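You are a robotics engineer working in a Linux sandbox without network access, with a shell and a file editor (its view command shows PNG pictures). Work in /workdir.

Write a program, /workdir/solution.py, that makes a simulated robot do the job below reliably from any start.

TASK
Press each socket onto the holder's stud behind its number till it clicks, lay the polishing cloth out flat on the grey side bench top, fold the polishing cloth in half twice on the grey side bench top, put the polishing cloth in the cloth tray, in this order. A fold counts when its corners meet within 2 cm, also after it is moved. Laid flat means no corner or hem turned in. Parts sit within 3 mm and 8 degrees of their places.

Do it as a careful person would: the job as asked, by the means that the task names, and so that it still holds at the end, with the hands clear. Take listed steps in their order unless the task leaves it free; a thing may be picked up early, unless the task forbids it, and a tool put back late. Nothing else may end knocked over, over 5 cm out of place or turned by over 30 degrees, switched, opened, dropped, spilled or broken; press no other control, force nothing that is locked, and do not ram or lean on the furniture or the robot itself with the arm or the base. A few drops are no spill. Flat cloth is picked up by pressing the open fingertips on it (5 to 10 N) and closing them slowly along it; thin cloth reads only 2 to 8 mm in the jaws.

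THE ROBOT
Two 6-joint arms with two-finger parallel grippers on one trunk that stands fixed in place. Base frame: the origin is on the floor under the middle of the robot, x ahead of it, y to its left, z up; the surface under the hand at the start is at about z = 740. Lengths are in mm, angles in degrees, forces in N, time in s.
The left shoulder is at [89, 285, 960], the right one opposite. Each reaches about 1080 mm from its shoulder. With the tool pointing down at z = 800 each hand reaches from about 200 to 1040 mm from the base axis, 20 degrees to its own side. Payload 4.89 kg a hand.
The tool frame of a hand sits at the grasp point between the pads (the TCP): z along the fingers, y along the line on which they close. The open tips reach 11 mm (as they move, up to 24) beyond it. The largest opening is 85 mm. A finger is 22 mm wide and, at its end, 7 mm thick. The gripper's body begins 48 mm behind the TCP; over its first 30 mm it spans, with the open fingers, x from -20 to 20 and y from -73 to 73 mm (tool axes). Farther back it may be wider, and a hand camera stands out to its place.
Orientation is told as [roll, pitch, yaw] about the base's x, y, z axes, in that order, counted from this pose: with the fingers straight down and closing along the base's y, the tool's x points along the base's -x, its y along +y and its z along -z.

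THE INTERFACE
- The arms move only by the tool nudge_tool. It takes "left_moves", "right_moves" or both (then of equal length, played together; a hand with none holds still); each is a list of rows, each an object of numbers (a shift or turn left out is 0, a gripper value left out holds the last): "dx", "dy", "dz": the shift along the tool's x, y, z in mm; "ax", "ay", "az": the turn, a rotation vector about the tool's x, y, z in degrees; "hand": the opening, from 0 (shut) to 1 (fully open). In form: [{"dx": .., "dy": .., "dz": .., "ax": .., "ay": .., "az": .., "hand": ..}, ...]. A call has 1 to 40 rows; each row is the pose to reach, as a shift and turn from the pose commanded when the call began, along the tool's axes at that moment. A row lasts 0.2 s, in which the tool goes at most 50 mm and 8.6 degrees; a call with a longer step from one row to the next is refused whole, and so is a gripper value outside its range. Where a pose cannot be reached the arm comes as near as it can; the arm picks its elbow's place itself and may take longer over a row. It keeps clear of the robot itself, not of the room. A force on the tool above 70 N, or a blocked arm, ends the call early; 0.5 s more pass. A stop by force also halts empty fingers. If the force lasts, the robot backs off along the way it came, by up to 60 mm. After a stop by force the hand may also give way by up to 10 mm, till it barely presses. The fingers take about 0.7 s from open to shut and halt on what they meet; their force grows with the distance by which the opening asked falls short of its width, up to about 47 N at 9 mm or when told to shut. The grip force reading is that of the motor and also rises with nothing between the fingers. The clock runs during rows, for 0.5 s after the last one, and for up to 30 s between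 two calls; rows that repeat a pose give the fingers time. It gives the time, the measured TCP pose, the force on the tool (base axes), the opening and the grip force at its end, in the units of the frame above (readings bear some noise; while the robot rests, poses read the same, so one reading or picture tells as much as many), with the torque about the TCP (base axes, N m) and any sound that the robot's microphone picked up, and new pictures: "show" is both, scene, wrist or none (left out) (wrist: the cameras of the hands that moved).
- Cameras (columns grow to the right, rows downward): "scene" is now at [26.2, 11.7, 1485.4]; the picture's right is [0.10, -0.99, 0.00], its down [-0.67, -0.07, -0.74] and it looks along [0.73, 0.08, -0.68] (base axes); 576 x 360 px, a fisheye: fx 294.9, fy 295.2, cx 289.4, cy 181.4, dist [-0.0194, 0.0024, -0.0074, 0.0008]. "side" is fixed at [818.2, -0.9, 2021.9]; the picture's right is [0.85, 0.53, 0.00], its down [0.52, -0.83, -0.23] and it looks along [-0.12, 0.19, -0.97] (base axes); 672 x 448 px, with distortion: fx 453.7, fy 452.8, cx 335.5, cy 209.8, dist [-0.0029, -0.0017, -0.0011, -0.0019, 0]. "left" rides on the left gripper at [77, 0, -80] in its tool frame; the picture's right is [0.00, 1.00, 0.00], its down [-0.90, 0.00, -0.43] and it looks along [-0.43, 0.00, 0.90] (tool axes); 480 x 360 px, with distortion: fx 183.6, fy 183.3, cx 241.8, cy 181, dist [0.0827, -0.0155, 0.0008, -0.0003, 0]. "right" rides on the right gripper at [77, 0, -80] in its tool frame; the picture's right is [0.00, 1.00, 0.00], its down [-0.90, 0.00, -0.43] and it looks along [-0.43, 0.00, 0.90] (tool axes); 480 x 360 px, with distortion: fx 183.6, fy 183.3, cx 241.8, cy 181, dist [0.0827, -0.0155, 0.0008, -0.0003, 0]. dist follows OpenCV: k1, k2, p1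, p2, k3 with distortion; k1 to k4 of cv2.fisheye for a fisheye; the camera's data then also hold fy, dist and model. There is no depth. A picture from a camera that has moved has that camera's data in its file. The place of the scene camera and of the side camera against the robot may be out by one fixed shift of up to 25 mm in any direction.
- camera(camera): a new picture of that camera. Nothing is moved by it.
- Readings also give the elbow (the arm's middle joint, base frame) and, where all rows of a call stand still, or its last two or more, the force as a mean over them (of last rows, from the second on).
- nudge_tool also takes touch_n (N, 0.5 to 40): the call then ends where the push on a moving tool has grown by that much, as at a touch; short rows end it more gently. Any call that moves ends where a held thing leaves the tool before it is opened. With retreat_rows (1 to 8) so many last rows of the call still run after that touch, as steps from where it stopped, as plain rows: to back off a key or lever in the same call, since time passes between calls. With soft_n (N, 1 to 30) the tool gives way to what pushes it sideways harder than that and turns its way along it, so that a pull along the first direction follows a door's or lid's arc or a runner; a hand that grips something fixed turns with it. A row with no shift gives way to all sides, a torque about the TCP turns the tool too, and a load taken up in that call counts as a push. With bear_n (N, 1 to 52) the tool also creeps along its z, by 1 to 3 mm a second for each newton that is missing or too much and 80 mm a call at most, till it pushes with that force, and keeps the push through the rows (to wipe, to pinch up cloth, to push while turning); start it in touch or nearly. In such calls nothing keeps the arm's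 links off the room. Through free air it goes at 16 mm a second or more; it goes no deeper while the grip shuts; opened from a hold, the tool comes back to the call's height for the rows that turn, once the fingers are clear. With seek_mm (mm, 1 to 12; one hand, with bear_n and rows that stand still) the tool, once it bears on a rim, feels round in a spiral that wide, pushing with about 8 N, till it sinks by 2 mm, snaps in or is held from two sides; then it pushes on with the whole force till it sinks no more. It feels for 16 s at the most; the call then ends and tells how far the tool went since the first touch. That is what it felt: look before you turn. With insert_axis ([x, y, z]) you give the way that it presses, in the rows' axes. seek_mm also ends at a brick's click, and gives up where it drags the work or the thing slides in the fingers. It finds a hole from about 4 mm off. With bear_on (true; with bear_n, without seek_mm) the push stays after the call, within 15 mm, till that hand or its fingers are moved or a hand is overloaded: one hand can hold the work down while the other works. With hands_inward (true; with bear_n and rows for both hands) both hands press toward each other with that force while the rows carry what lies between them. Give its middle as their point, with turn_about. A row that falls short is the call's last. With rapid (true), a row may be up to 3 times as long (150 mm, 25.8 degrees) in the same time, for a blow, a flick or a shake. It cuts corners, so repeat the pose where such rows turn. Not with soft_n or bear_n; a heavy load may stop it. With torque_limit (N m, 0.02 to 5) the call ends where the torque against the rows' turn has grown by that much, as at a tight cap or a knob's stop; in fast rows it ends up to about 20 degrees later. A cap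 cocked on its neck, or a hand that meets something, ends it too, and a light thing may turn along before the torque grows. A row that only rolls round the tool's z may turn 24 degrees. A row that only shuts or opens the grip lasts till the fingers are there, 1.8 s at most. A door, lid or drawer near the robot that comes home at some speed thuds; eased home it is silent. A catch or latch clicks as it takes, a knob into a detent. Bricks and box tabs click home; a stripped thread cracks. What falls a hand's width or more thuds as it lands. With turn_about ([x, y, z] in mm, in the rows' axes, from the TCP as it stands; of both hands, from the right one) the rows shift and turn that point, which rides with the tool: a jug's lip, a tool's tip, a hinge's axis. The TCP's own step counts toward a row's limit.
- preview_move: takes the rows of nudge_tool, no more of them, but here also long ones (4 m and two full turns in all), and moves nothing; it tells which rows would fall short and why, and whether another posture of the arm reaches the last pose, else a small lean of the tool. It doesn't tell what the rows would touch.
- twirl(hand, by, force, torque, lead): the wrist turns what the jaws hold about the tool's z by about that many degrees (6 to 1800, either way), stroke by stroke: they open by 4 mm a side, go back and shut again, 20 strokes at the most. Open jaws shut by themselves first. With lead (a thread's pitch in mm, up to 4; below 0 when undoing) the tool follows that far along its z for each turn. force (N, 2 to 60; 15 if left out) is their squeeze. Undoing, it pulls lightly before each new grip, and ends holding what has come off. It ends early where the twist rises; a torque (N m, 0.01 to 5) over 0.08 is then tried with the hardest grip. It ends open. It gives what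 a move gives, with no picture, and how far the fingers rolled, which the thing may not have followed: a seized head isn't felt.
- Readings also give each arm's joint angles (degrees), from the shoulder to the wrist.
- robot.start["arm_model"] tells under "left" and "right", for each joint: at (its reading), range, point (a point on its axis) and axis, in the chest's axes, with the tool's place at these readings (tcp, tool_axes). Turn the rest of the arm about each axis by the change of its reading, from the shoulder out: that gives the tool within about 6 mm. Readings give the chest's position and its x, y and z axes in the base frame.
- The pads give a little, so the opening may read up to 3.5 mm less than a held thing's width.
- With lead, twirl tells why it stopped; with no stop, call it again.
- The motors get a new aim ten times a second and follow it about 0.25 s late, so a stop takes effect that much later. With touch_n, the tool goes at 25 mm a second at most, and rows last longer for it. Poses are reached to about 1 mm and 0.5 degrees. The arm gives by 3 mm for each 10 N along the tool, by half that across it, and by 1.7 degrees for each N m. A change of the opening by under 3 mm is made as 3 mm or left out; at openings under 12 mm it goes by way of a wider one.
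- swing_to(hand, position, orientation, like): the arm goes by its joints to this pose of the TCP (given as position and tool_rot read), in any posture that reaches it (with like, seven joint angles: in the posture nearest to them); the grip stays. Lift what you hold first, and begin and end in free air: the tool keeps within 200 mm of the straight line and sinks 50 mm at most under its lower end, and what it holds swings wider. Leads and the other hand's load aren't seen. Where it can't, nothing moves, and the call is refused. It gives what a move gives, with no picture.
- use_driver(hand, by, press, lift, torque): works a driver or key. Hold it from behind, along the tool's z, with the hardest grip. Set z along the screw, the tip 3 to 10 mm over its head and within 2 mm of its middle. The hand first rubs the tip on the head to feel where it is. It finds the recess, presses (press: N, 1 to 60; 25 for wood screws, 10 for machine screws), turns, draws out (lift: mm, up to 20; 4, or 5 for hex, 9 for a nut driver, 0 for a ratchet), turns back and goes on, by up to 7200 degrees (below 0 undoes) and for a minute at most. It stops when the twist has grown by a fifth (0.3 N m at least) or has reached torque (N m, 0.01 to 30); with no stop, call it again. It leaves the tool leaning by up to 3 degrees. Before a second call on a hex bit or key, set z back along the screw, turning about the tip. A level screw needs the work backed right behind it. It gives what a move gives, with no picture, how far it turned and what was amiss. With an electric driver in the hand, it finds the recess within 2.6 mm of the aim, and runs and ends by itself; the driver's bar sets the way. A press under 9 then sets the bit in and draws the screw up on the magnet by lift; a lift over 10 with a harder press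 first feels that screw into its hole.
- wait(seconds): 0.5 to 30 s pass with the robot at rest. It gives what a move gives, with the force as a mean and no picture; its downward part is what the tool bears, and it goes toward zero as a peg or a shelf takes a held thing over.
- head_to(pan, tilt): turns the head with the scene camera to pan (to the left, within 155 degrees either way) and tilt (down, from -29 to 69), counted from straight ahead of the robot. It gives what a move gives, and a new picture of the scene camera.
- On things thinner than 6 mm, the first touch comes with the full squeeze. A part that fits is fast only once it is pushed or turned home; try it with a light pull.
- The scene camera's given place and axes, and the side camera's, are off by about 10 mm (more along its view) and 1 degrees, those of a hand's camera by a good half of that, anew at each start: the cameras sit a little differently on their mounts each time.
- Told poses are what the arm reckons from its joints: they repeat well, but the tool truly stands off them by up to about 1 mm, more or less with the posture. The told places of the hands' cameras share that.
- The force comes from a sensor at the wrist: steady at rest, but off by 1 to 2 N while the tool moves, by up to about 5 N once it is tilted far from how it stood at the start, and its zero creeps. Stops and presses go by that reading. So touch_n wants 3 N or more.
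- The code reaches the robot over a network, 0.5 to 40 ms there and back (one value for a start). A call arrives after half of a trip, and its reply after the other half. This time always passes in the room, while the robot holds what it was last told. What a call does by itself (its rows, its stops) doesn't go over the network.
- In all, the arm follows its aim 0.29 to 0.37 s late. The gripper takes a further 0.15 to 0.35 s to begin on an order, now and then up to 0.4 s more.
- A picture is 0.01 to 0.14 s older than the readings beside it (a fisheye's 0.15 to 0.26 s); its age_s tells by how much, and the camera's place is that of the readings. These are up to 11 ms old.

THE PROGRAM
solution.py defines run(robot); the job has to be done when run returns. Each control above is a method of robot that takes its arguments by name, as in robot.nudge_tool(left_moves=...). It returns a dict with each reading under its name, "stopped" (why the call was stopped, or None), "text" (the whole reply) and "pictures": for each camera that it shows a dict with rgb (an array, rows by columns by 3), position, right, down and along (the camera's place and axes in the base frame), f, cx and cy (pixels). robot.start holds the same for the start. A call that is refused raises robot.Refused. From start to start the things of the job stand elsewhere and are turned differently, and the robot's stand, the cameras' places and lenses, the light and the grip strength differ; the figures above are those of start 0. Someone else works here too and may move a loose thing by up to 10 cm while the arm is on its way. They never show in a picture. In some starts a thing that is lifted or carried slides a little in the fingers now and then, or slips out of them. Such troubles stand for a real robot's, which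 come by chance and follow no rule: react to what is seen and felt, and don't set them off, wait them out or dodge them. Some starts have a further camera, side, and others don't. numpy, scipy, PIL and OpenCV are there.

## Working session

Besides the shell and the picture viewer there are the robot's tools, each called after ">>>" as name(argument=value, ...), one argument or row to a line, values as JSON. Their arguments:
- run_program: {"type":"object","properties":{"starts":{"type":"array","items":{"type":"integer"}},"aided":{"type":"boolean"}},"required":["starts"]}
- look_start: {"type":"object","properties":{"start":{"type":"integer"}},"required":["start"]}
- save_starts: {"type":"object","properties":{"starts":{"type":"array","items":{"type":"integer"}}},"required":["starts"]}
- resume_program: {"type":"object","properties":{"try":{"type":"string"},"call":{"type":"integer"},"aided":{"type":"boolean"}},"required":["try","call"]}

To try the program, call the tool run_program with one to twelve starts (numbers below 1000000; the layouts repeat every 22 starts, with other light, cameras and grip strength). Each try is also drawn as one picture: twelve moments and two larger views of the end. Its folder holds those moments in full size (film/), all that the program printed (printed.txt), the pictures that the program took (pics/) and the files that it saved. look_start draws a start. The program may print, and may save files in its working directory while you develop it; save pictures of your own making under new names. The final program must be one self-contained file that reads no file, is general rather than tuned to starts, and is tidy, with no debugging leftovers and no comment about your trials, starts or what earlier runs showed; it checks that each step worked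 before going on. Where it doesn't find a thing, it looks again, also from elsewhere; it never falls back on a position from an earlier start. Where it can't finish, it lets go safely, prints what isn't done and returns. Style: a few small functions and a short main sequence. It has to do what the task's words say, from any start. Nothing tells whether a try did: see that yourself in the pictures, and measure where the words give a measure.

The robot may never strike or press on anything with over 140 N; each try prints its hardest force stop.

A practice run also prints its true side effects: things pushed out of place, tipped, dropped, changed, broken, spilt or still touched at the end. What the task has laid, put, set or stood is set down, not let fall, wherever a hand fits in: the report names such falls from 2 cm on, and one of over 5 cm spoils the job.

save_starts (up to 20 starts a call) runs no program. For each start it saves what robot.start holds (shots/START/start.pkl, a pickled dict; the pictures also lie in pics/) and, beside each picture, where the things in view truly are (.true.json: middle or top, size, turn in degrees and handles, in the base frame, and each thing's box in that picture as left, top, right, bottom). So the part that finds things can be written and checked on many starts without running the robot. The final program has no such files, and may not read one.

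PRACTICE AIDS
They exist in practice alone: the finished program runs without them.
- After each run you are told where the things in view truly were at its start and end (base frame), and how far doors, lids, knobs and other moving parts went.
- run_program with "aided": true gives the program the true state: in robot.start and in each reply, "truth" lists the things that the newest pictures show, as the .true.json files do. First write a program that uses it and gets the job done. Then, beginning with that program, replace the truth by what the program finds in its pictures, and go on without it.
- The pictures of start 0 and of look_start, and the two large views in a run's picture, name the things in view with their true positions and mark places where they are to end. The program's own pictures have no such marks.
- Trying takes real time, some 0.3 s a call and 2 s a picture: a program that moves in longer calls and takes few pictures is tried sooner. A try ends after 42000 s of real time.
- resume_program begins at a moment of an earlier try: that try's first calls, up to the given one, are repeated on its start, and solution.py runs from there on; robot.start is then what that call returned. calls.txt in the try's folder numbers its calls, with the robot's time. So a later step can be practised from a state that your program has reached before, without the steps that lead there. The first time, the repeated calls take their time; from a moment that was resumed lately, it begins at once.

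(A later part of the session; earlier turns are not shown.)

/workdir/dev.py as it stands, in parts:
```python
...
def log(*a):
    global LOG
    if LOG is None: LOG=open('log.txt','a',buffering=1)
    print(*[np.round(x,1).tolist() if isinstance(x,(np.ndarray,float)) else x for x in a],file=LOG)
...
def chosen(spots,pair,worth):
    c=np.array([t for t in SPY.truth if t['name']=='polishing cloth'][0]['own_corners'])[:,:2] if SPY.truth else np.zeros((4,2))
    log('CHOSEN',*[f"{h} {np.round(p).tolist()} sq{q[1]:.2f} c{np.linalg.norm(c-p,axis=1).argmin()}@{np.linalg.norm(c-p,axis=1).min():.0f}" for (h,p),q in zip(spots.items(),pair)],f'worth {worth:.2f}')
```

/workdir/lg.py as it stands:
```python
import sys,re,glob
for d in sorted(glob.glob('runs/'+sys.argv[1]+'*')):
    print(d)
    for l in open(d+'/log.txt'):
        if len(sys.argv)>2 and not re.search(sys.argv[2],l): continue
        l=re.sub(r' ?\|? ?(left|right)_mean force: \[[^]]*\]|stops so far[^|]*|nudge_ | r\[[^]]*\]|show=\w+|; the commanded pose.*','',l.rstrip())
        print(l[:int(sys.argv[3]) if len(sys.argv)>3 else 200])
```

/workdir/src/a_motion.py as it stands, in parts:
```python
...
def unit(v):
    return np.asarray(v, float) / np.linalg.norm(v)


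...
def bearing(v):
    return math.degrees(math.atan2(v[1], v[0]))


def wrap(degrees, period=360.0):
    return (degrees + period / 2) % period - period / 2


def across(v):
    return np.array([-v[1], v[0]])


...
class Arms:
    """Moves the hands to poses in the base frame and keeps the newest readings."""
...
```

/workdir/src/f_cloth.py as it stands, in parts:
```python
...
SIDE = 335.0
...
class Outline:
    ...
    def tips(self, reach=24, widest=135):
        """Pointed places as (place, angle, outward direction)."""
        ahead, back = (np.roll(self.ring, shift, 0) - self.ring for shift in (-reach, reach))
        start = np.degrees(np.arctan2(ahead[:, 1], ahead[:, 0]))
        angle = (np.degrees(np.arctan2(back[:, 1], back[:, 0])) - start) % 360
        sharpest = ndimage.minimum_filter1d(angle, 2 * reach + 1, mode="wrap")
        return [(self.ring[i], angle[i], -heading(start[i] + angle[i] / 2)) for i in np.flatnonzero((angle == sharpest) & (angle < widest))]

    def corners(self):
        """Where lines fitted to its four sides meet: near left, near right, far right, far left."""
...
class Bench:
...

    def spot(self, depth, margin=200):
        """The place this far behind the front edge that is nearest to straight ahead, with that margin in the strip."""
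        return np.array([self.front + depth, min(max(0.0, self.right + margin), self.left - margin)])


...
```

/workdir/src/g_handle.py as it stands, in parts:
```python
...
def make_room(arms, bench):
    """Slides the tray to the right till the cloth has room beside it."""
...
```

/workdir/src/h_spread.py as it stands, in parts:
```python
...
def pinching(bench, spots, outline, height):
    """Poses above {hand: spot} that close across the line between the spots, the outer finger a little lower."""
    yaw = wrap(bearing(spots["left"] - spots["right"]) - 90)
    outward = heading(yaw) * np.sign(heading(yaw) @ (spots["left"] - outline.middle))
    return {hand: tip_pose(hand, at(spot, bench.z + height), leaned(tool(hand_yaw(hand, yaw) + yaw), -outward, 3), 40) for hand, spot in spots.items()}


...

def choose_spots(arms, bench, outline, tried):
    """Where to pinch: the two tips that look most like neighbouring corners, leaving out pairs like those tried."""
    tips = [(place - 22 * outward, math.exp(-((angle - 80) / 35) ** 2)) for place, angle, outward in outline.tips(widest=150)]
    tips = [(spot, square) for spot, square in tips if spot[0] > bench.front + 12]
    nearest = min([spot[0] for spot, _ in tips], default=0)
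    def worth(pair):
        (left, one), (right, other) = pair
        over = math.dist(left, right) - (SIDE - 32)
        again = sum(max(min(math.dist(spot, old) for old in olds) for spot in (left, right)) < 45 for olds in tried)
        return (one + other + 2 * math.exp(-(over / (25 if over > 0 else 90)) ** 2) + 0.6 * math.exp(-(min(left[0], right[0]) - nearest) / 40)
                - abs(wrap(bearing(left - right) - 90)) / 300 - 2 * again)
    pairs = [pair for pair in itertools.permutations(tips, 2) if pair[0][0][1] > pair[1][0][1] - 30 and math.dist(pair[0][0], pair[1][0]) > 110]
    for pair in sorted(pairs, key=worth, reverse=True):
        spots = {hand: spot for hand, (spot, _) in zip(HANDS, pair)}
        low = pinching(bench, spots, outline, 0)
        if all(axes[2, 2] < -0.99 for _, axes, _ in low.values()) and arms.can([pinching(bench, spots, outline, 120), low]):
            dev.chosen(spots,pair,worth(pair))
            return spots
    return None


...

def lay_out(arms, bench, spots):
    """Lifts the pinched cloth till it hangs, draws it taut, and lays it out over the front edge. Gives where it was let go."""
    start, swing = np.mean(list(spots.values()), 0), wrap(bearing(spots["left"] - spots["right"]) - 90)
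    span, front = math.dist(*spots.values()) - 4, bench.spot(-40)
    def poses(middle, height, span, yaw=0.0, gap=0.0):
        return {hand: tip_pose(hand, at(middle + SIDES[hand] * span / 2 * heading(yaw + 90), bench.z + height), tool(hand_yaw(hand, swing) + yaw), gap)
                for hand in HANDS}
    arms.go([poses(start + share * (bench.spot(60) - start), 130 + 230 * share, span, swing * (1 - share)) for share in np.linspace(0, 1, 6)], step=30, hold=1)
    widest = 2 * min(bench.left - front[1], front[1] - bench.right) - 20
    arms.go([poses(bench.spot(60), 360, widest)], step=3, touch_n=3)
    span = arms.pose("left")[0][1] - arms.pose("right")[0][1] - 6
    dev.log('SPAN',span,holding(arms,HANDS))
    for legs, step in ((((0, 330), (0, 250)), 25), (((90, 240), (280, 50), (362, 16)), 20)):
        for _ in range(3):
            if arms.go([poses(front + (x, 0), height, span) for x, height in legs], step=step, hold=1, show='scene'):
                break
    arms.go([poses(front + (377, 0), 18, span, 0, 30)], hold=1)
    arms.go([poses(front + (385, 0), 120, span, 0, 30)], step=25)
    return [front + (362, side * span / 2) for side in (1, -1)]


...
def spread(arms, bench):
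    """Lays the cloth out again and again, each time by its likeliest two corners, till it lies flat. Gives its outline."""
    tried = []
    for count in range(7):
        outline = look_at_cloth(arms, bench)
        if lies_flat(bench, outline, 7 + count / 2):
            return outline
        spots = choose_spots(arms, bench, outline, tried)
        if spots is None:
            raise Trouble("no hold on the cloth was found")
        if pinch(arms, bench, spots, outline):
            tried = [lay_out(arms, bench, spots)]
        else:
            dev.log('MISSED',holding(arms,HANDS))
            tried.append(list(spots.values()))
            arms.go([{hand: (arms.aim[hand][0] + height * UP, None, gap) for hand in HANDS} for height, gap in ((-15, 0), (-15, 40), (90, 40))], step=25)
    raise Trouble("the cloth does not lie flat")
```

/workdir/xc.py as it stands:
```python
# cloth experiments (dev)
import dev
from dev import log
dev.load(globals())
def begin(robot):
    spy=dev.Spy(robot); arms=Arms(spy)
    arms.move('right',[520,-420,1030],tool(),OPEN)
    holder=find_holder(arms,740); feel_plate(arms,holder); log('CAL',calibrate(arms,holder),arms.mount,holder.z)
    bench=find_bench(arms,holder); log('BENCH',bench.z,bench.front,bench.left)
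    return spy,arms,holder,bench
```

View /workdir/pics/a.png

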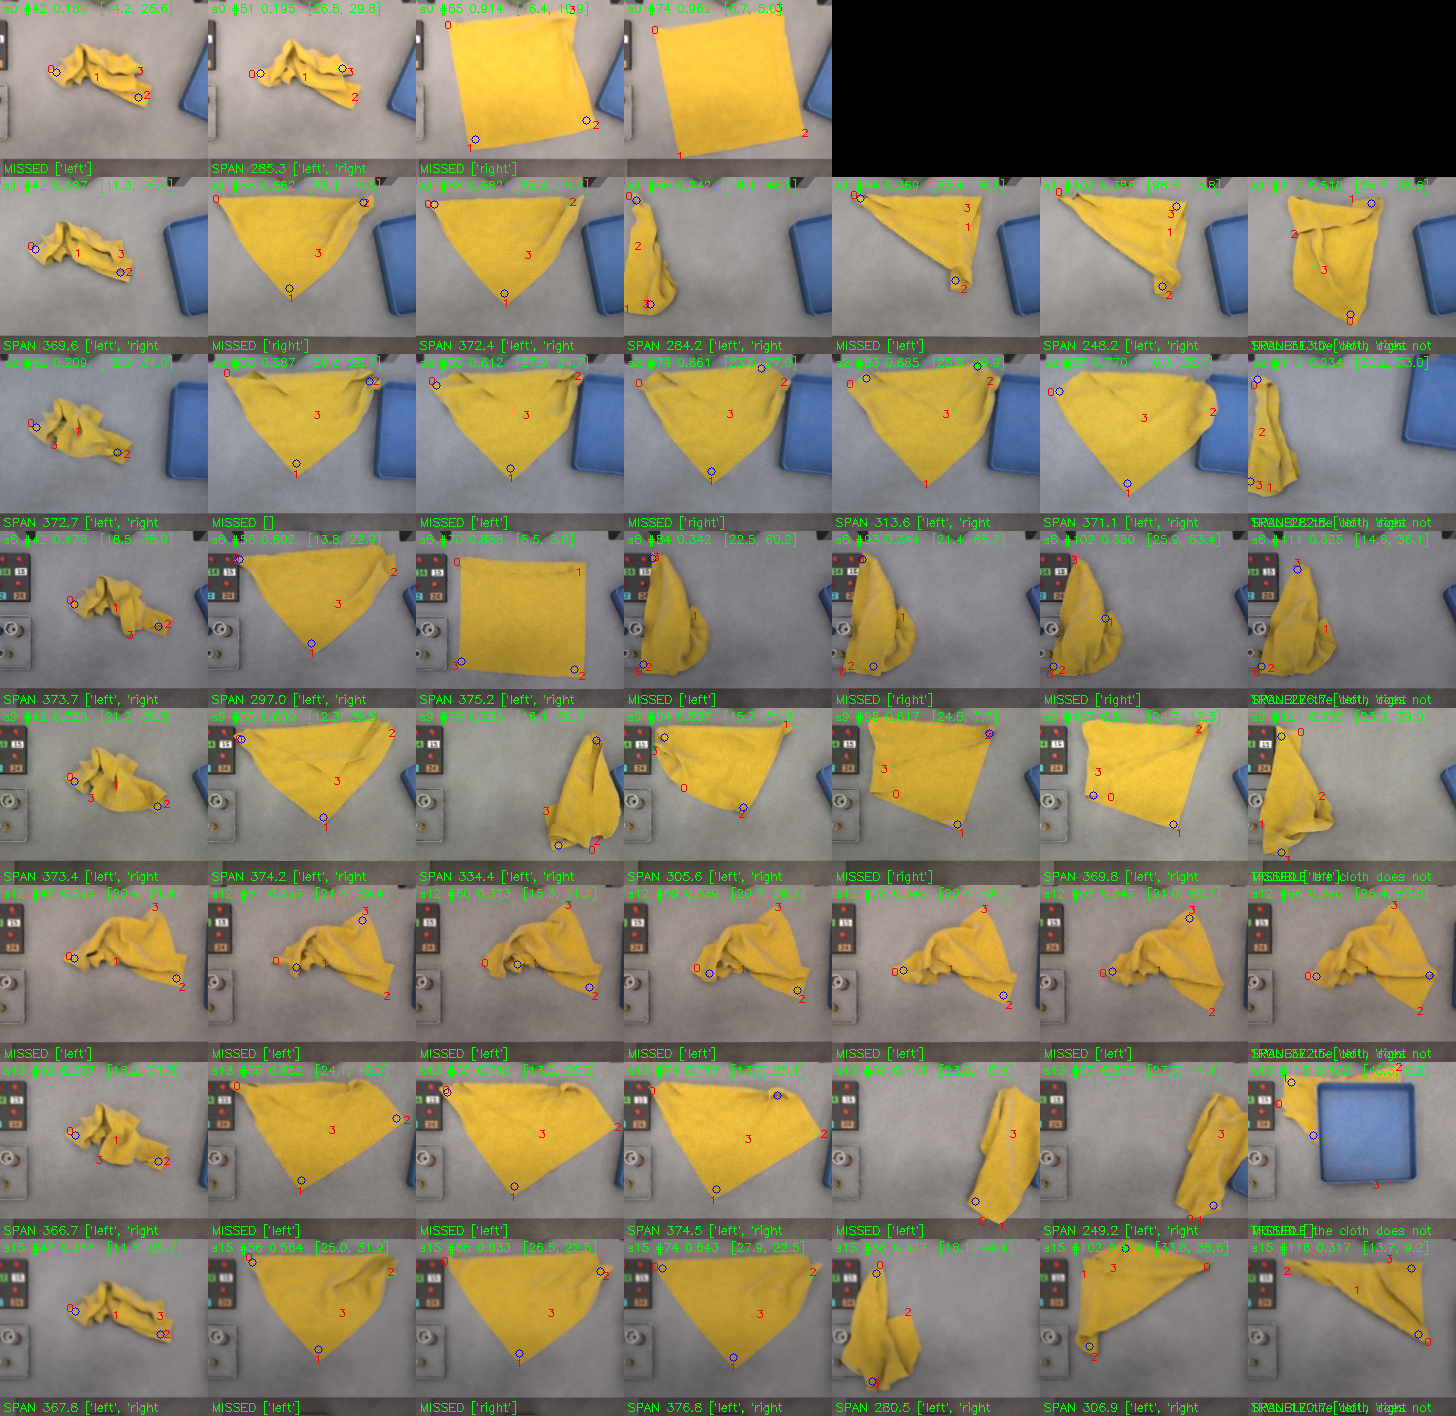

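```bash
cd /workdir && for s in 6 15; do python3 lg.py 035_start$s 'CHOSEN|pinch|lay_out|MISSED' 250 | head -42 | sed 's/ t=[0-9.]* ([0-9]*s)//' ; done
```

```text
runs/035_start6
CHOSEN left [697.0, 74.0] sq1.00 c0@18 right [638.0, -143.0] sq0.72 c2@25 worth 3.21
#44 pinch L[697.8,73.2,771.4] F[0.1,-0.3,0.5] g39.9/0 R[639.3,-142.6,772.4] F[-0.1,-0.1,0.5] g40.3/0
#45 pinch L[697.6,73.2,764.1] F[0.5,-1.8,7.9] g40.3/1 R[639.7,-142.7,765.7] F[0.1,-1.2,7.5] g40.9/1 bear_n=8
#46 pinch L[697.3,73.4,765.4] F[1.6,-1.2,7.7] g2.6/42 R[638.8,-142.2,767.4] F[0.1,-0.7,8.2] g3.6/11 bear_n=8
#47 pinch L[696.9,73.3,785.6] F[0.0,0.0,-0.5] g2.6/42 R[638.6,-142.4,788.9] F[-0.2,0.2,-0.5] g3.6/10
#48 lay_out L[541.1,108.9,1121.0] F[0.9,-0.9,-0.5] g2.6/42 R[540.3,-113.3,1121.5] F[0.1,-0.2,-0.2] g3.6/11
#49 lay_out L[540.6,187.4,1120.7] F[0.0,-2.3,-0.5] g2.6/42 R[541.0,-192.3,1120.7] F[-0.2,2.2,-0.2] g3.6/10 touch_n=3
#50 lay_out L[440.4,184.7,1011.2] F[0.4,-1.4,-0.3] g2.6/42 R[440.2,-189.1,1011.4] F[-0.2,0.9,-0.2] g3.6/10 
#51 lay_out L[801.0,185.3,776.9] F[-2.6,-1.0,5.1] g2.6/42 R[801.1,-189.0,776.8] F[-0.9,1.1,1.3] g3.6/11 
#52 lay_out L[815.6,186.4,776.2] F[-0.5,0.1,-0.2] g30.0/0 R[816.8,-189.3,777.5] F[-0.4,-0.1,-0.3] g30.4/0
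#53 lay_out L[824.5,185.7,877.8] F[0.2,-0.5,-0.4] g30.0/0 R[824.2,-189.6,879.0] F[0.0,-0.3,-0.4] g30.4/0
CHOSEN left [812.0, 187.0] sq0.93 c0@10 right [595.0, -2.0] sq0.45 c1@24 worth 3.76
#58 pinch L[812.8,186.8,772.6] F[-2.9,-1.3,12.6] g40.3/3 R[595.5,-3.4,769.4] F[-0.1,-0.3,-0.1] g40.3/0
#59 pinch L[812.7,186.9,772.6] F[-1.3,-0.2,8.2] g39.9/2 R[595.7,-3.1,764.7] F[0.0,-0.3,6.9] g40.9/1 bear_n=8
#60 pinch L[812.3,187.4,775.5] F[-2.6,-0.4,8.4] g2.6/7 R[596.6,-3.4,765.9] F[0.9,-0.7,7.8] g2.6/14 bear_n=8
#61 pinch L[812.3,187.4,797.5] F[0.3,-1.0,0.2] g2.6/7 R[595.2,-3.7,787.3] F[0.3,-0.2,-0.5] g2.3/14
#62 lay_out L[541.3,144.3,1123.9] F[0.2,-0.5,-1.3] g2.6/6 R[538.8,-144.5,1120.8] F[-0.2,-0.5,-0.5] g2.3/14
#63 lay_out L[541.8,151.6,1123.4] F[0.2,-1.6,-0.4] g2.6/7 R[539.0,-151.4,1120.2] F[0.1,0.9,-0.1] g2.3/14 touch_n=3 stopped in row 5 (right hand): the force on the tool changed by as much as was asked
#64 lay_out L[439.0,147.0,1014.8] F[0.1,-0.1,-0.3] g2.6/7 R[439.7,-150.4,1014.3] F[0.0,-0.3,0.2] g2.3/13 
#65 lay_out L[801.0,148.7,779.6] F[-0.6,-0.5,0.0] g2.6/7 R[801.9,-150.8,780.8] F[-0.4,0.2,-0.3] g2.3/14 
#66 lay_out L[815.5,148.6,780.9] F[0.2,-1.1,-0.5] g30.0/0 R[816.5,-150.7,781.9] F[-0.2,0.2,0.1] g30.4/0
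#67 lay_out L[823.7,147.3,882.8] F[0.1,-0.3,-0.5] g30.0/0 R[824.4,-150.3,883.7] F[-0.5,0.1,-0.6] g30.4/0
CHOSEN left [549.0, 149.0] sq0.59 c3@22 right [526.0, -143.0] sq0.80 c2@23 worth 3.95
#72 pinch L[550.1,150.9,772.1] F[0.3,-0.1,0.1] g40.3/0 R[526.9,-143.4,772.8] F[-0.3,0.0,0.2] g40.3/0
#73 pinch L[549.9,150.7,764.6] F[0.1,-2.0,7.2] g40.9/1 R[527.4,-143.3,764.9] F[0.0,-0.5,7.3] g40.9/1 bear_n=8
#74 pinch L[550.5,150.8,765.4] F[0.8,1.0,6.9] g2.6/10 R[527.5,-143.2,765.7] F[0.7,-1.1,9.2] g0.7/0 bear_n=8
#75 pinch L[548.9,150.7,787.5] F[0.5,-0.8,-0.8] g2.6/10 R[526.8,-143.4,787.0] F[-0.1,-0.4,-0.5] g0.7/0
#76 lay_out L[540.8,143.5,1121.4] F[-0.2,0.2,-0.3] g2.6/10 R[540.0,-147.7,1121.2] F[-0.4,0.0,-0.3] g0.7/0
#77 lay_out L[540.9,188.5,1121.3] F[0.5,-0.4,-0.6] g2.6/10 R[540.0,-192.7,1120.4] F[0.2,0.1,-0.5] g0.7/0 touch_n=3
#78 lay_out L[439.8,186.2,1012.0] F[0.2,-0.3,-0.7] g2.6/10 R[439.7,-190.6,1011.3] F[-0.2,-0.1,0.4] g0.7/0 
#79 lay_out L[800.0,186.1,776.2] F[-1.2,-1.4,1.9] g2.6/10 R[800.5,-189.5,775.9] F[-0.1,0.5,0.0] g0.7/0 
#80 lay_out L[815.3,186.2,776.3] F[-1.3,-0.5,0.0] g30.0/0 R[815.8,-189.7,777.1] F[-0.3,0.1,-0.3] g29.7/0
#81 lay_out L[823.9,186.8,878.1] F[0.0,-0.7,-0.6] g30.0/0 R[824.1,-190.1,878.5] F[-0.2,0.1,-0.5] g29.7/0
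CHOSEN left [817.0, 194.0] sq0.99 c3@9 right [539.0, 218.0] sq0.53 c2@15 worth 3.63
#86 pinch L[815.7,195.0,782.0] F[-8.7,5.1,28.6] g42.2/7 R[537.9,216.7,777.1] F[-1.5,-2.5,14.4] g40.3/3
#87 pinch L[815.5,193.0,782.9] F[-1.1,0.3,7.4] g40.9/2 R[537.8,216.5,777.4] F[0.0,-0.9,8.3] g39.9/1 bear_n=8
#88 pinch L[815.4,192.9,775.4] F[-1.9,0.3,7.7] g1.3/2 R[538.2,217.0,777.7] F[0.4,-0.8,7.8] g0.0/9 bear_n=8
#89 pinch L[815.4,192.9,796.5] F[0.2,-0.4,-0.8] g1.3/3 R[537.4,216.1,798.2] F[-0.4,0.1,-0.7] g0.0/8
MISSED ['left']
CHOSEN left [814.0, 190.0] sq0.87 c3@4 right [535.0, 161.0] sq0.05 c2@59 worth 3.12
#95 pinch L[814.1,189.4,783.5] F[0.2,-0.3,0.5] g39.6/0 R[533.7,159.9,783.1] F[-0.6,0.3,-0.6] g39.9/0 | stopped in row 21 (left hand): the force on the tool passed its limit at 70 N (the readings are from after the stop)
runs/035_start15
CHOSEN left [648.0, 71.0] sq0.97 c0@20 right [590.0, -150.0] sq0.91 c2@15 worth 3.44
#44 pinch L[649.4,71.1,771.6] F[-0.2,0.3,0.5] g40.3/0 R[592.1,-149.8,772.4] F[0.4,0.6,1.3] g39.5/0
#45 pinch L[649.4,71.1,764.1] F[0.4,0.4,7.3] g40.3/1 R[592.3,-149.7,766.4] F[-0.2,-0.3,8.1] g39.9/1 bear_n=8
#46 pinch L[649.1,71.1,765.6] F[0.3,2.4,8.3] g3.4/14 R[592.0,-149.4,768.8] F[-2.3,-0.3,9.3] g3.4/40 bear_n=8
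#47 pinch L[648.3,71.0,787.2] F[-0.1,0.3,-0.7] g3.0/13 R[591.6,-149.8,790.4] F[-0.6,0.0,-0.9] g3.0/40
#48 lay_out L[490.8,110.2,1121.4] F[0.9,0.4,-0.4] g3.0/13 R[491.6,-113.3,1121.2] F[-0.1,-0.1,-0.2] g3.0/40
#49 lay_out L[490.9,185.3,1122.3] F[0.5,-1.5,-0.1] g3.0/13 R[491.4,-188.5,1121.1] F[-0.1,2.5,-0.9] g3.0/40 touch_n=3 stopped in row 26 (left hand): the force on the tool changed by as much as was asked
#50 lay_out L[390.2,183.9,1012.8] F[1.2,-0.8,0.3] g3.0/13 R[389.8,-185.3,1014.2] F[0.0,1.7,-0.5] g3.0/40 
#51 lay_out L[753.1,183.8,780.5] F[0.2,-0.9,-0.2] g3.0/13 R[751.2,-184.0,780.9] F[-1.2,1.8,2.0] g3.4/40 
#52 lay_out L[768.1,183.7,781.9] F[0.2,0.5,-0.5] g30.0/0 R[766.2,-184.2,780.8] F[-0.3,-0.1,-0.1] g30.4/0
#53 lay_out L[776.0,183.8,883.6] F[0.7,0.8,-0.5] g30.0/0 R[774.1,-183.9,882.4] F[-0.1,-0.2,-1.4] g30.4/0
CHOSEN left [776.0, 152.0] sq0.99 c0@20 right [550.0, -18.0] sq0.53 c1@24 worth 3.84
#58 pinch L[778.4,151.1,772.5] F[0.3,0.5,0.2] g39.9/0 R[549.8,-18.9,771.8] F[0.2,-0.3,-0.4] g40.3/0
#59 pinch L[777.9,151.3,764.7] F[0.7,0.1,8.3] g40.3/1 R[550.0,-18.7,765.1] F[-0.5,-0.4,6.9] g40.7/1 bear_n=8
#60 pinch L[777.9,151.4,765.9] F[0.6,-0.5,8.2] g2.7/12 R[550.1,-18.7,765.6] F[-0.3,-1.1,7.9] g0.0/30 bear_n=8
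#61 pinch L[776.9,151.2,787.6] F[0.0,-0.5,-0.8] g2.7/11 R[549.5,-19.2,787.3] F[-0.1,0.1,-1.1] g0.0/30
MISSED ['left']
CHOSEN left [539.0, 0.0] sq0.52 c1@24 right [754.0, -211.0] sq0.87 c2@18 worth 3.84
#67 pinch L[539.1,1.8,767.8] F[0.2,0.7,-0.4] g39.9/0 R[756.2,-209.6,766.2] F[0.1,0.1,-0.1] g39.9/0
#68 pinch L[538.8,1.9,764.7] F[-1.0,2.2,8.5] g40.3/1 R[756.1,-209.2,765.0] F[0.4,1.0,8.0] g40.3/1 bear_n=8
#69 pinch L[539.5,1.9,765.7] F[1.5,1.9,6.8] g0.8/0 R[756.3,-209.2,766.5] F[0.1,-0.3,7.8] g9.1/35 bear_n=8
#70 pinch L[538.6,2.0,787.7] F[-0.2,0.3,0.1] g0.4/0 R[755.4,-209.4,786.7] F[-0.5,0.1,-0.1] g9.1/34
MISSED ['right']
CHOSEN left [761.0, 168.0] sq0.79 c0@23 right [529.0, -16.0] sq0.57 c1@24 worth 1.78
#76 pinch L[761.7,166.3,768.9] F[0.8,0.5,0.3] g40.3/0 R[528.4,-17.2,767.4] F[0.0,-0.2,-0.1] g39.9/0
#77 pinch L[762.4,165.8,765.0] F[-0.1,-0.3,7.9] g40.7/2 R[528.5,-16.5,764.8] F[-0.2,-0.6,7.5] g40.3/1 bear_n=8
#78 pinch L[762.0,166.7,770.4] F[-1.4,1.4,9.5] g1.5/39 R[529.8,-16.8,765.8] F[0.4,-1.6,7.8] g0.8/0 bear_n=8
#79 pinch L[761.6,166.8,790.7] F[0.5,0.7,-0.9] g1.5/40 R[528.6,-16.5,786.8] F[-0.3,-0.6,-1.0] g0.8/0
#80 lay_out L[490.5,146.9,1121.1] F[1.3,0.8,-1.0] g1.5/40 R[488.7,-147.8,1119.3] F[0.1,-0.5,-0.7] g0.8/0
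#81 lay_out L[490.5,190.8,1120.6] F[0.3,0.2,-0.3] g1.5/40 R[489.0,-192.0,1119.0] F[0.1,-0.1,-0.4] g0.8/0 touch_n=3
#82 lay_out L[390.1,189.1,1010.9] F[1.1,1.4,0.3] g1.5/40 R[389.1,-190.0,1009.4] F[0.2,-0.2,0.2] g0.8/0 
#83 lay_out L[750.9,186.6,778.3] F[-4.2,-0.7,7.6] g1.5/40 R[750.7,-188.5,775.1] F[0.1,-0.3,-0.4] g0.8/0 
#84 lay_out L[766.0,187.9,776.2] F[-0.2,0.4,0.3] g29.6/0 R[765.2,-188.0,776.4] F[-0.5,-0.1,-0.6] g29.6/0
#85 lay_out L[774.6,188.1,879.4] F[0.5,1.2,-0.2] g29.6/0 R[773.3,-188.7,878.2] F[0.2,-0.5,-0.6] g29.6/0
CHOSEN left [466.0, 164.0] sq0.71 c3@9 right [748.0, 153.0] sq0.98 c0@25 worth 3.89
#90 pinch L[464.7,162.4,769.1] F[1.0,0.1,0.5] g40.3/0 R[745.9,152.5,768.7] F[-0.3,-0.1,-0.3] g39.5/0
#91 pinch L[465.0,162.4,764.8] F[0.0,0.6,7.8] g40.7/2 R[746.4,152.3,764.4] F[-1.4,-1.9,8.3] g40.3/2 bear_n=8
#92 pinch L[465.9,162.0,766.6] F[1.5,-0.8,8.5] g3.0/40 R[746.4,153.5,767.3] F[-4.1,-0.2,9.8] g6.8/23 bear_n=8
#93 pinch L[465.3,162.9,788.2] F[0.8,0.8,-0.8] g3.0/40 R[745.7,152.5,786.1] F[-0.4,-0.4,-0.8] g3.4/9
#94 lay_out L[488.0,137.3,1120.7] F[0.9,1.0,-0.2] g2.7/40 R[489.0,-141.4,1122.3] F[0.2,-0.2,-0.5] g3.4/9
#95 lay_out L[488.3,141.8,1120.0] F[0.1,-0.1,-0.3] g2.7/40 R[488.7,-144.7,1122.3] F[0.1,0.4,-0.4] g3.4/9 touch_n=3 stopped in row 4 (left hand): the force on the tool changed by as much as was asked
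```

```bash
cd /workdir && cat > solution.py <<'E'
import sys; sys.path.insert(0,'/workdir')
from xc import *
def run(robot):
    arms=Arms(robot)
    for seq in ((30,20,10,0),(30,20,10,0,0),(30,22,14,0),(26,13,0),(0,),'split',(34,28,22,16,0)):
        out=[]
        for k in range(7):
            arms.go([dict.fromkeys(HANDS,(None,None,40))],hold=2)
            if seq=='split':
                arms.go([dict.fromkeys(HANDS,(None,None,g)) for g in (30,22,14)])
                arms.go([dict.fromkeys(HANDS,(None,None,0))])
            else: arms.go([dict.fromkeys(HANDS,(None,None,g)) for g in seq])
            t=arms.reading['time']
            out+=[f"{arms.gap(h)}/{arms.reading[h+'_grasp_force']:.0f}" for h in HANDS]
        log(seq,*out)
E
```

```text
(no output)
```

>>> run_program(
  starts=[6],
  aided=true,
)

```text
start 6: the program ran to its end; ended at 207 s after 105 calls; force stops 0; side effects: none; picture: runs/036_start6/film.png
truly, at the start (base frame, mm): ten millimetre socket middle [570.0, 399.0, 763.0], turned -90.0 degrees; eleven millimetre socket middle [630.0, 375.0, 763.0], turned -53.0 degrees; twelve millimetre socket middle [570.0, 254.0, 763.0], turned -16.0 degrees; thirteen millimetre socket middle [630.0, 278.0, 763.0], turned 21.0 degrees; fourteen millimetre socket middle [630.0, 472.0, 763.0], turned 58.0 degrees; fifteen millimetre socket middle [570.0, 302.0, 763.0], turned 95.0 degrees; seventeen millimetre socket middle [630.0, 326.0, 763.0], turned 132.0 degrees; nineteen millimetre socket middle [570.0, 351.0, 763.0], turned 169.0 degrees; twenty-one millimetre socket middle [630.0, 423.0, 763.0], turned -154.0 degrees; twenty-two millimetre socket middle [570.0, 448.0, 763.0], turned -117.0 degrees; twenty-four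 millimetre socket middle [630.0, 229.0, 763.0], turned -80.0 degrees; polishing cloth middle [693.0, -36.0, 763.0], its own corners [[709.0, 88.0, 741.0], [689.0, -32.0, 741.0], [650.0, -165.0, 751.0], [619.0, -71.0, 773.0]], 18% lying open; grey side bench top top [813.0, 45.0, 740.0], turned -90.0 degrees; cloth tray inside top [679.0, -283.0, 744.0], turned -65.0 degrees; cloth tray middle [679.0, -283.0, 757.0], turned -65.0 degrees; draining pan middle [600.0, 350.0, 746.0], turned -90.0 degrees
truly, at the end (base frame, mm): ten millimetre socket middle [570.0, 399.0, 763.0], turned -90.0 degrees; eleven millimetre socket middle [630.0, 375.0, 763.0], turned -53.0 degrees; twelve millimetre socket middle [570.0, 254.0, 763.0], turned -16.0 degrees; thirteen millimetre socket middle [630.0, 278.0, 763.0], turned 21.0 degrees; fourteen millimetre socket middle [630.0, 472.0, 763.0], turned 58.0 degrees; fifteen millimetre socket middle [570.0, 302.0, 763.0], turned 95.0 degrees; seventeen millimetre socket middle [630.0, 326.0, 763.0], turned 132.0 degrees; nineteen millimetre socket middle [570.0, 351.0, 763.0], turned 169.0 degrees; twenty-one millimetre socket middle [630.0, 423.0, 763.0], turned -154.0 degrees; twenty-two millimetre socket middle [570.0, 448.0, 763.0], turned -117.0 degrees; twenty-four millimetre socket middle [630.0, 229.0, 763.0], turned -80.0 degrees; polishing cloth middle [693.0, -36.0, 763.0], its own corners [[709.0, 88.0, 741.0], [689.0, -32.0, 741.0], [650.0, -165.0, 751.0], [619.0, -71.0, 773.0]], 18% lying open; grey side bench top top [813.0, 45.0, 740.0], turned -90.0 degrees; cloth tray inside top [679.0, -283.0, 744.0], turned -65.0 degrees; cloth tray middle [679.0, -283.0, 757.0], turned -65.0 degrees; draining pan middle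 [600.0, 350.0, 746.0], turned -90.0 degrees
```

```bash
cd /workdir && cat runs/036_start6/log.txt; grep -h 'pinch.*bear_n' runs/035*/log.txt | grep -o ' g[0-9.]*/[0-9]*' | awk -F'[g/]' '$2<20' | tr '\n' ' '; echo; grep -h 'pinch2.*bear_n' runs/0{16,17,18,19,20,22}*/log.txt | grep -o ' g[0-9.]*/[0-9]*' | awk -F'[g/]' '$2<20' | tr '\n' ' '; grep -h 'bear_n' runs/0{16,17,18,19,20,22}*/log.txt | grep -o ' g[0-9.]*/[0-9]*' | awk -F'[g/]' '$2<20' | tr '\n' ' '
```

```text
(30, 20, 10, 0) 0.0/30 0.0/31 0.0/34 0.0/34 0.0/34 0.0/34 0.0/33 0.0/33 0.0/35 0.0/34 0.0/34 0.0/34 0.0/33 0.0/33
(30, 20, 10, 0, 0) 0.0/34 0.0/34 0.0/34 0.0/34 0.0/34 0.0/34 0.0/33 0.0/34 0.0/34 0.0/34 0.0/34 0.0/34 0.0/34 0.0/34
(30, 22, 14, 0) 0.0/34 0.0/34 0.0/34 0.0/34 0.0/34 0.0/34 0.0/34 0.0/34 0.0/34 0.0/34 0.0/34 0.0/34 0.0/34 0.0/34
(26, 13, 0) 0.0/34 0.0/34 0.0/33 0.0/34 0.0/33 0.0/33 0.0/34 0.0/33 0.0/33 0.0/34 0.0/34 0.0/34 0.0/34 0.0/34
(0,) 0.0/34 0.0/33 0.0/34 0.0/33 0.0/34 0.0/34 0.0/34 0.0/34 0.0/34 0.0/34 0.0/33 0.0/34 0.0/33 0.0/34
split 0.0/34 0.0/30 0.0/30 0.0/34 0.0/30 0.0/34 0.0/30 0.0/34 0.0/30 0.0/34 0.0/34 0.0/34 0.0/34 0.0/34
(34, 28, 22, 16, 0) 0.0/34 0.0/34 0.0/33 0.0/32 0.0/33 0.0/33 0.0/34 0.0/34 0.0/33 0.0/33 0.0/32 0.0/32 0.0/33 0.0/34
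 g2.9/9  g6.4/5  g2.3/10  g2.3/16  g0.0/0  g0.8/0  g2.4/48  g3.3/48  g0.0/38  g3.6/7  g2.7/24  g0.9/1  g5.1/32  g3.9/14  g2.7/31  g0.0/39  g2.4/21  g2.7/12  g2.4/48  g3.6/10  g2.8/6  g0.0/39  g4.0/49  g0.0/7  g3.2/49  g0.0/0  g3.6/48  g0.0/0  g2.4/31  g0.0/39  g2.4/49  g0.0/4  g2.4/21  g2.4/26  g4.5/10  g2.8/9  g0.8/1  g0.0/0  g1.7/44  g0.0/8  g0.8/0  g2.5/11  g2.8/14  g3.6/44  g3.9/44  g0.0/35  g0.0/35  g3.4/14  g3.4/40  g2.7/12  g0.0/30  g0.8/0  g9.1/35  g1.5/39  g0.8/0  g3.0/40  g6.8/23  g6.8/29  g2.7/17  g2.7/16  g1.9/18  g3.1/22  g5.9/23  g0.0/0  g3.1/48  g0.0/0  g0.3/0  g2.1/9  g1.8/28  g2.4/48  g2.4/48  g0.7/0  g3.5/12  g4.9/48  g2.6/42  g3.6/11  g2.6/7  g2.6/14  g2.6/10  g0.7/0  g1.3/2  g0.0/9  g0.0/32  g2.3/42  g0.0/30  g6.9/32  g2.6/8  g3.3/6  g3.2/31  g2.5/25  g0.8/0  g2.8/9  g2.8/49  g2.8/18  g4.0/18  g2.8/38  g0.5/0  g2.5/50  g3.2/9  g0.8/0  g2.0/20  g0.0/2 
 g2.7/12  g2.3/24  g2.3/25  g2.3/37  g2.3/15  g2.7/7  g2.7/12  g2.7/4  g2.3/22  g2.7/9  g3.1/37  g2.3/10  g2.3/37  g10.5/32  g2.7/18  g2.7/13  g3.5/37  g2.7/8 
```

```bash
cd /workdir && python3 - <<'E'
s=open('src/h_spread.py').read()
s=s.replace("yaw), -outward, 3), 40)","yaw), outward, 3), 40)")
a=s.index('def choose_spots('); b=s.index('def lay_out(')
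s=s[:a]+'''def holds_on(bench, outline):
    """A spot to pinch at each tip of the cloth, clear of the strip's borders, with how much it looks like a corner (0 to 1)."""
    inner = outline.ring + 13 * np.array([across(unit(step)) for step in np.roll(outline.ring, -6, 0) - np.roll(outline.ring, 6, 0)])
    inner = inner[bench.free(inner)]
    holds = []
    for place, angle, outward in outline.tips(widest=150) if len(inner) else []:
        wanted = place - 19 * outward
        spot = wanted if bench.free(wanted) else inner[np.linalg.norm(inner - wanted, axis=1).argmin()]
        holds.append((spot, math.exp(-((angle - 92) / 35) ** 2 - math.dist(spot, wanted) / 20)))
    return holds


def choose_spots(arms, bench, outline, tried):
    """Where to pinch: the two tips that look most like neighbouring corners. tried holds (spots, penalty) of earlier pairs."""
    holds = holds_on(bench, outline)
    nearest = min([spot[0] for spot, _ in holds], default=0)
    def worth(pair):
        (left, one), (right, other) = pair
        over = math.dist(left, right) - (SIDE - 30)
        again = sum(penalty for olds, penalty in tried if max(min(math.dist(spot, old) for old in olds) for spot in (left, right)) < 45)
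        return (one + other + 2 * math.exp(-(over / (25 if over > 0 else 90)) ** 2) + 0.6 * math.exp(-(min(left[0], right[0]) - nearest) / 40)
                - abs(wrap(bearing(left - right) - 90)) / 300 - again)
    pairs = [pair for pair in itertools.permutations(holds, 2) if pair[0][0][1] > pair[1][0][1] - 30 and math.dist(pair[0][0], pair[1][0]) > 110]
    for pair in sorted(pairs, key=worth, reverse=True):
        spots = {hand: spot for hand, (spot, _) in zip(HANDS, pair)}
        low = pinching(bench, spots, outline, 0)
        if all(axes[2, 2] < -0.99 for _, axes, _ in low.values()) and arms.can([pinching(bench, spots, outline, 120), low]):
            dev.chosen(spots,pair,worth(pair))
            return spots
    return None


def holding(arms, hands):
    return all(0.9 < arms.gap(hand) < 25 for hand in hands)


def pinch(arms, bench, spots, outline):
    """Presses the open fingertips on the cloth, closes them along it and lifts it a little. True if both hands have it."""
    arms.go([pinching(bench, spots, outline, height) for height in (120, 45)], step=30)
    arms.go([pinching(bench, spots, outline, 5)], step=5, touch_n=8)
    arms.go([dict.fromkeys(spots, (None, None, 40))], hold=5, bear_n=8)
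    arms.go([dict.fromkeys(spots, (None, None, gap)) for gap in (31, 22, 13, 5)], bear_n=8)
    arms.go([{hand: (arms.aim[hand][0] + height * UP, None, 0) for hand in spots} for height in (0, 25)], step=12)
    return holding(arms, spots)


'''+s[b:]
s=s.replace('''    widest = 2 * min(bench.left - front[1], front[1] - bench.right) - 20
    arms.go([poses(bench.spot(60), 360, widest)], step=3, touch_n=3)''','''    arms.go([poses(bench.spot(60), 360, max(span, SIDE + 25))], step=3, touch_n=3)''')
s=s.replace("dev.log('SPAN',span,holding(arms,HANDS))","dev.log('SPAN',span,[arms.gap(h) for h in HANDS])")
s=s.replace("tried = [lay_out(arms, bench, spots)]","tried = [(lay_out(arms, bench, spots), 2.0)]")
s=s.replace("dev.log('MISSED',holding(arms,HANDS))\n            tried.append(list(spots.values()))","dev.log('MISSED',[arms.gap(h) for h in HANDS])\n            tried.append((list(spots.values()), 0.7))")
s=s.replace(", hold=1, show='scene'):",", hold=1):")
open('src/h_spread.py','w').write(s)
s=open('src/f_cloth.py').read()
s=s.replace('''    def spot(self, depth, margin=200):
        """The place this far behind the front edge that is nearest to straight ahead, with that margin in the strip."""
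        return np.array([self.front + depth, min(max(0.0, self.right + margin), self.left - margin)])
''','''    def spot(self, depth):
        """The place this far behind the front edge that is nearest to straight ahead and has room for the cloth around it."""
        margin = min(230, (self.left - self.right) / 2)
        return np.array([self.front + depth, np.clip(0.0, self.right + margin, self.left - margin)])

    def free(self, xy):
        """Whether the fingers have room at these places."""
        return (xy[..., 0] > self.front + 12) & (xy[..., 1] > self.right + 30) & (xy[..., 1] < self.left - 30)
''')
open('src/f_cloth.py','w').write(s)
E
cat > solution.py <<'E'
import sys; sys.path.insert(0,'/workdir')
from xc import *
def run(robot):
    spy,arms,holder,bench=begin(robot)
    make_room(arms,bench); log('STRIP',bench.right,bench.left)
    try: spread(arms,bench); log('FLAT')
    except Trouble as e: log('TROUBLE',e)
E
python3 lg.py 035 'ROOM|TRAY' 100 | head -70
```

```text
runs/035_start0
TRAY [721.9, -253.3] [239.0, 237.8] -23.4
TRAY [721.3, -253.6] [237.3, 237.3] -23.5
ROOM -451.6 -341.6
TRAY [722.2, -253.4] [239.0, 237.8] -23.4
TRAY [721.2, -253.7] [237.3, 237.4] -23.4
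TRAY [723.0, -340.9] [237.4, 238.5] -24.0
runs/035_start1
TRAY [782.0, -228.4] [238.2, 237.9] 13.3
TRAY [782.0, -228.5] [236.7, 236.7] 13.3
ROOM -396.5 -286.5
TRAY [781.7, -228.6] [238.0, 237.8] 13.4
TRAY [782.0, -228.6] [236.7, 236.5] 13.3
TRAY [781.7, -285.4] [237.2, 237.1] 13.1
runs/035_start12
TRAY [731.5, -231.8] [234.8, 233.1] -2.4
TRAY [732.0, -228.3] [232.3, 232.3] -2.2
ROOM -495.8 -385.8
TRAY [731.1, -231.9] [234.8, 233.1] -2.3
TRAY [732.3, -228.7] [232.6, 232.3] -2.3
TRAY [731.4, -385.7] [232.2, 232.8] -2.3
runs/035_start13
TRAY [704.5, -274.0] [227.7, 227.1] -10.7
TRAY [703.6, -269.1] [227.3, 226.5] -10.5
ROOM -492.6 -382.6
TRAY [704.1, -274.0] [228.0, 226.6] -10.6
TRAY [703.5, -269.4] [227.5, 226.6] -10.5
TRAY [704.6, -383.0] [227.2, 226.8] -11.2
runs/035_start15
TRAY [567.8, -338.6] [238.7, 238.9] 4.3
TRAY [568.4, -338.4] [238.7, 238.6] 4.3
ROOM -500.9 -390.9
TRAY [568.2, -338.6] [238.5, 239.0] 4.3
TRAY [568.3, -338.6] [238.8, 238.6] 4.4
TRAY [567.1, -389.5] [238.4, 238.4] 4.4
runs/035_start2
TRAY [729.8, -154.9] [235.3, 233.3] -3.8
TRAY [731.1, -152.1] [231.1, 231.8] -3.7
ROOM -389.6 -279.6
TRAY [729.6, -155.0] [235.4, 233.3] -3.8
TRAY [731.0, -151.7] [231.0, 232.0] -3.8
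TRAY [729.4, -275.0] [231.2, 232.0] -3.7
runs/035_start6
TRAY [673.6, -284.0] [231.6, 231.2] 25.3
TRAY [674.7, -281.5] [229.7, 230.1] 25.4
ROOM -493.0 -383.0
TRAY [673.1, -284.5] [231.1, 230.8] 25.5
TRAY [674.9, -281.7] [230.2, 230.1] 25.5
TRAY [671.8, -379.9] [230.1, 229.6] 25.6
runs/035_start9
TRAY [711.9, -267.6] [240.0, 239.3] 26.4
TRAY [713.5, -268.0] [238.8, 237.9] 26.6
ROOM -498.5 -388.5
TRAY [711.7, -267.0] [240.1, 239.5] 26.5
TRAY [713.2, -268.1] [238.5, 237.8] 26.5
TRAY [710.9, -387.8] [238.7, 238.0] 27.4
```

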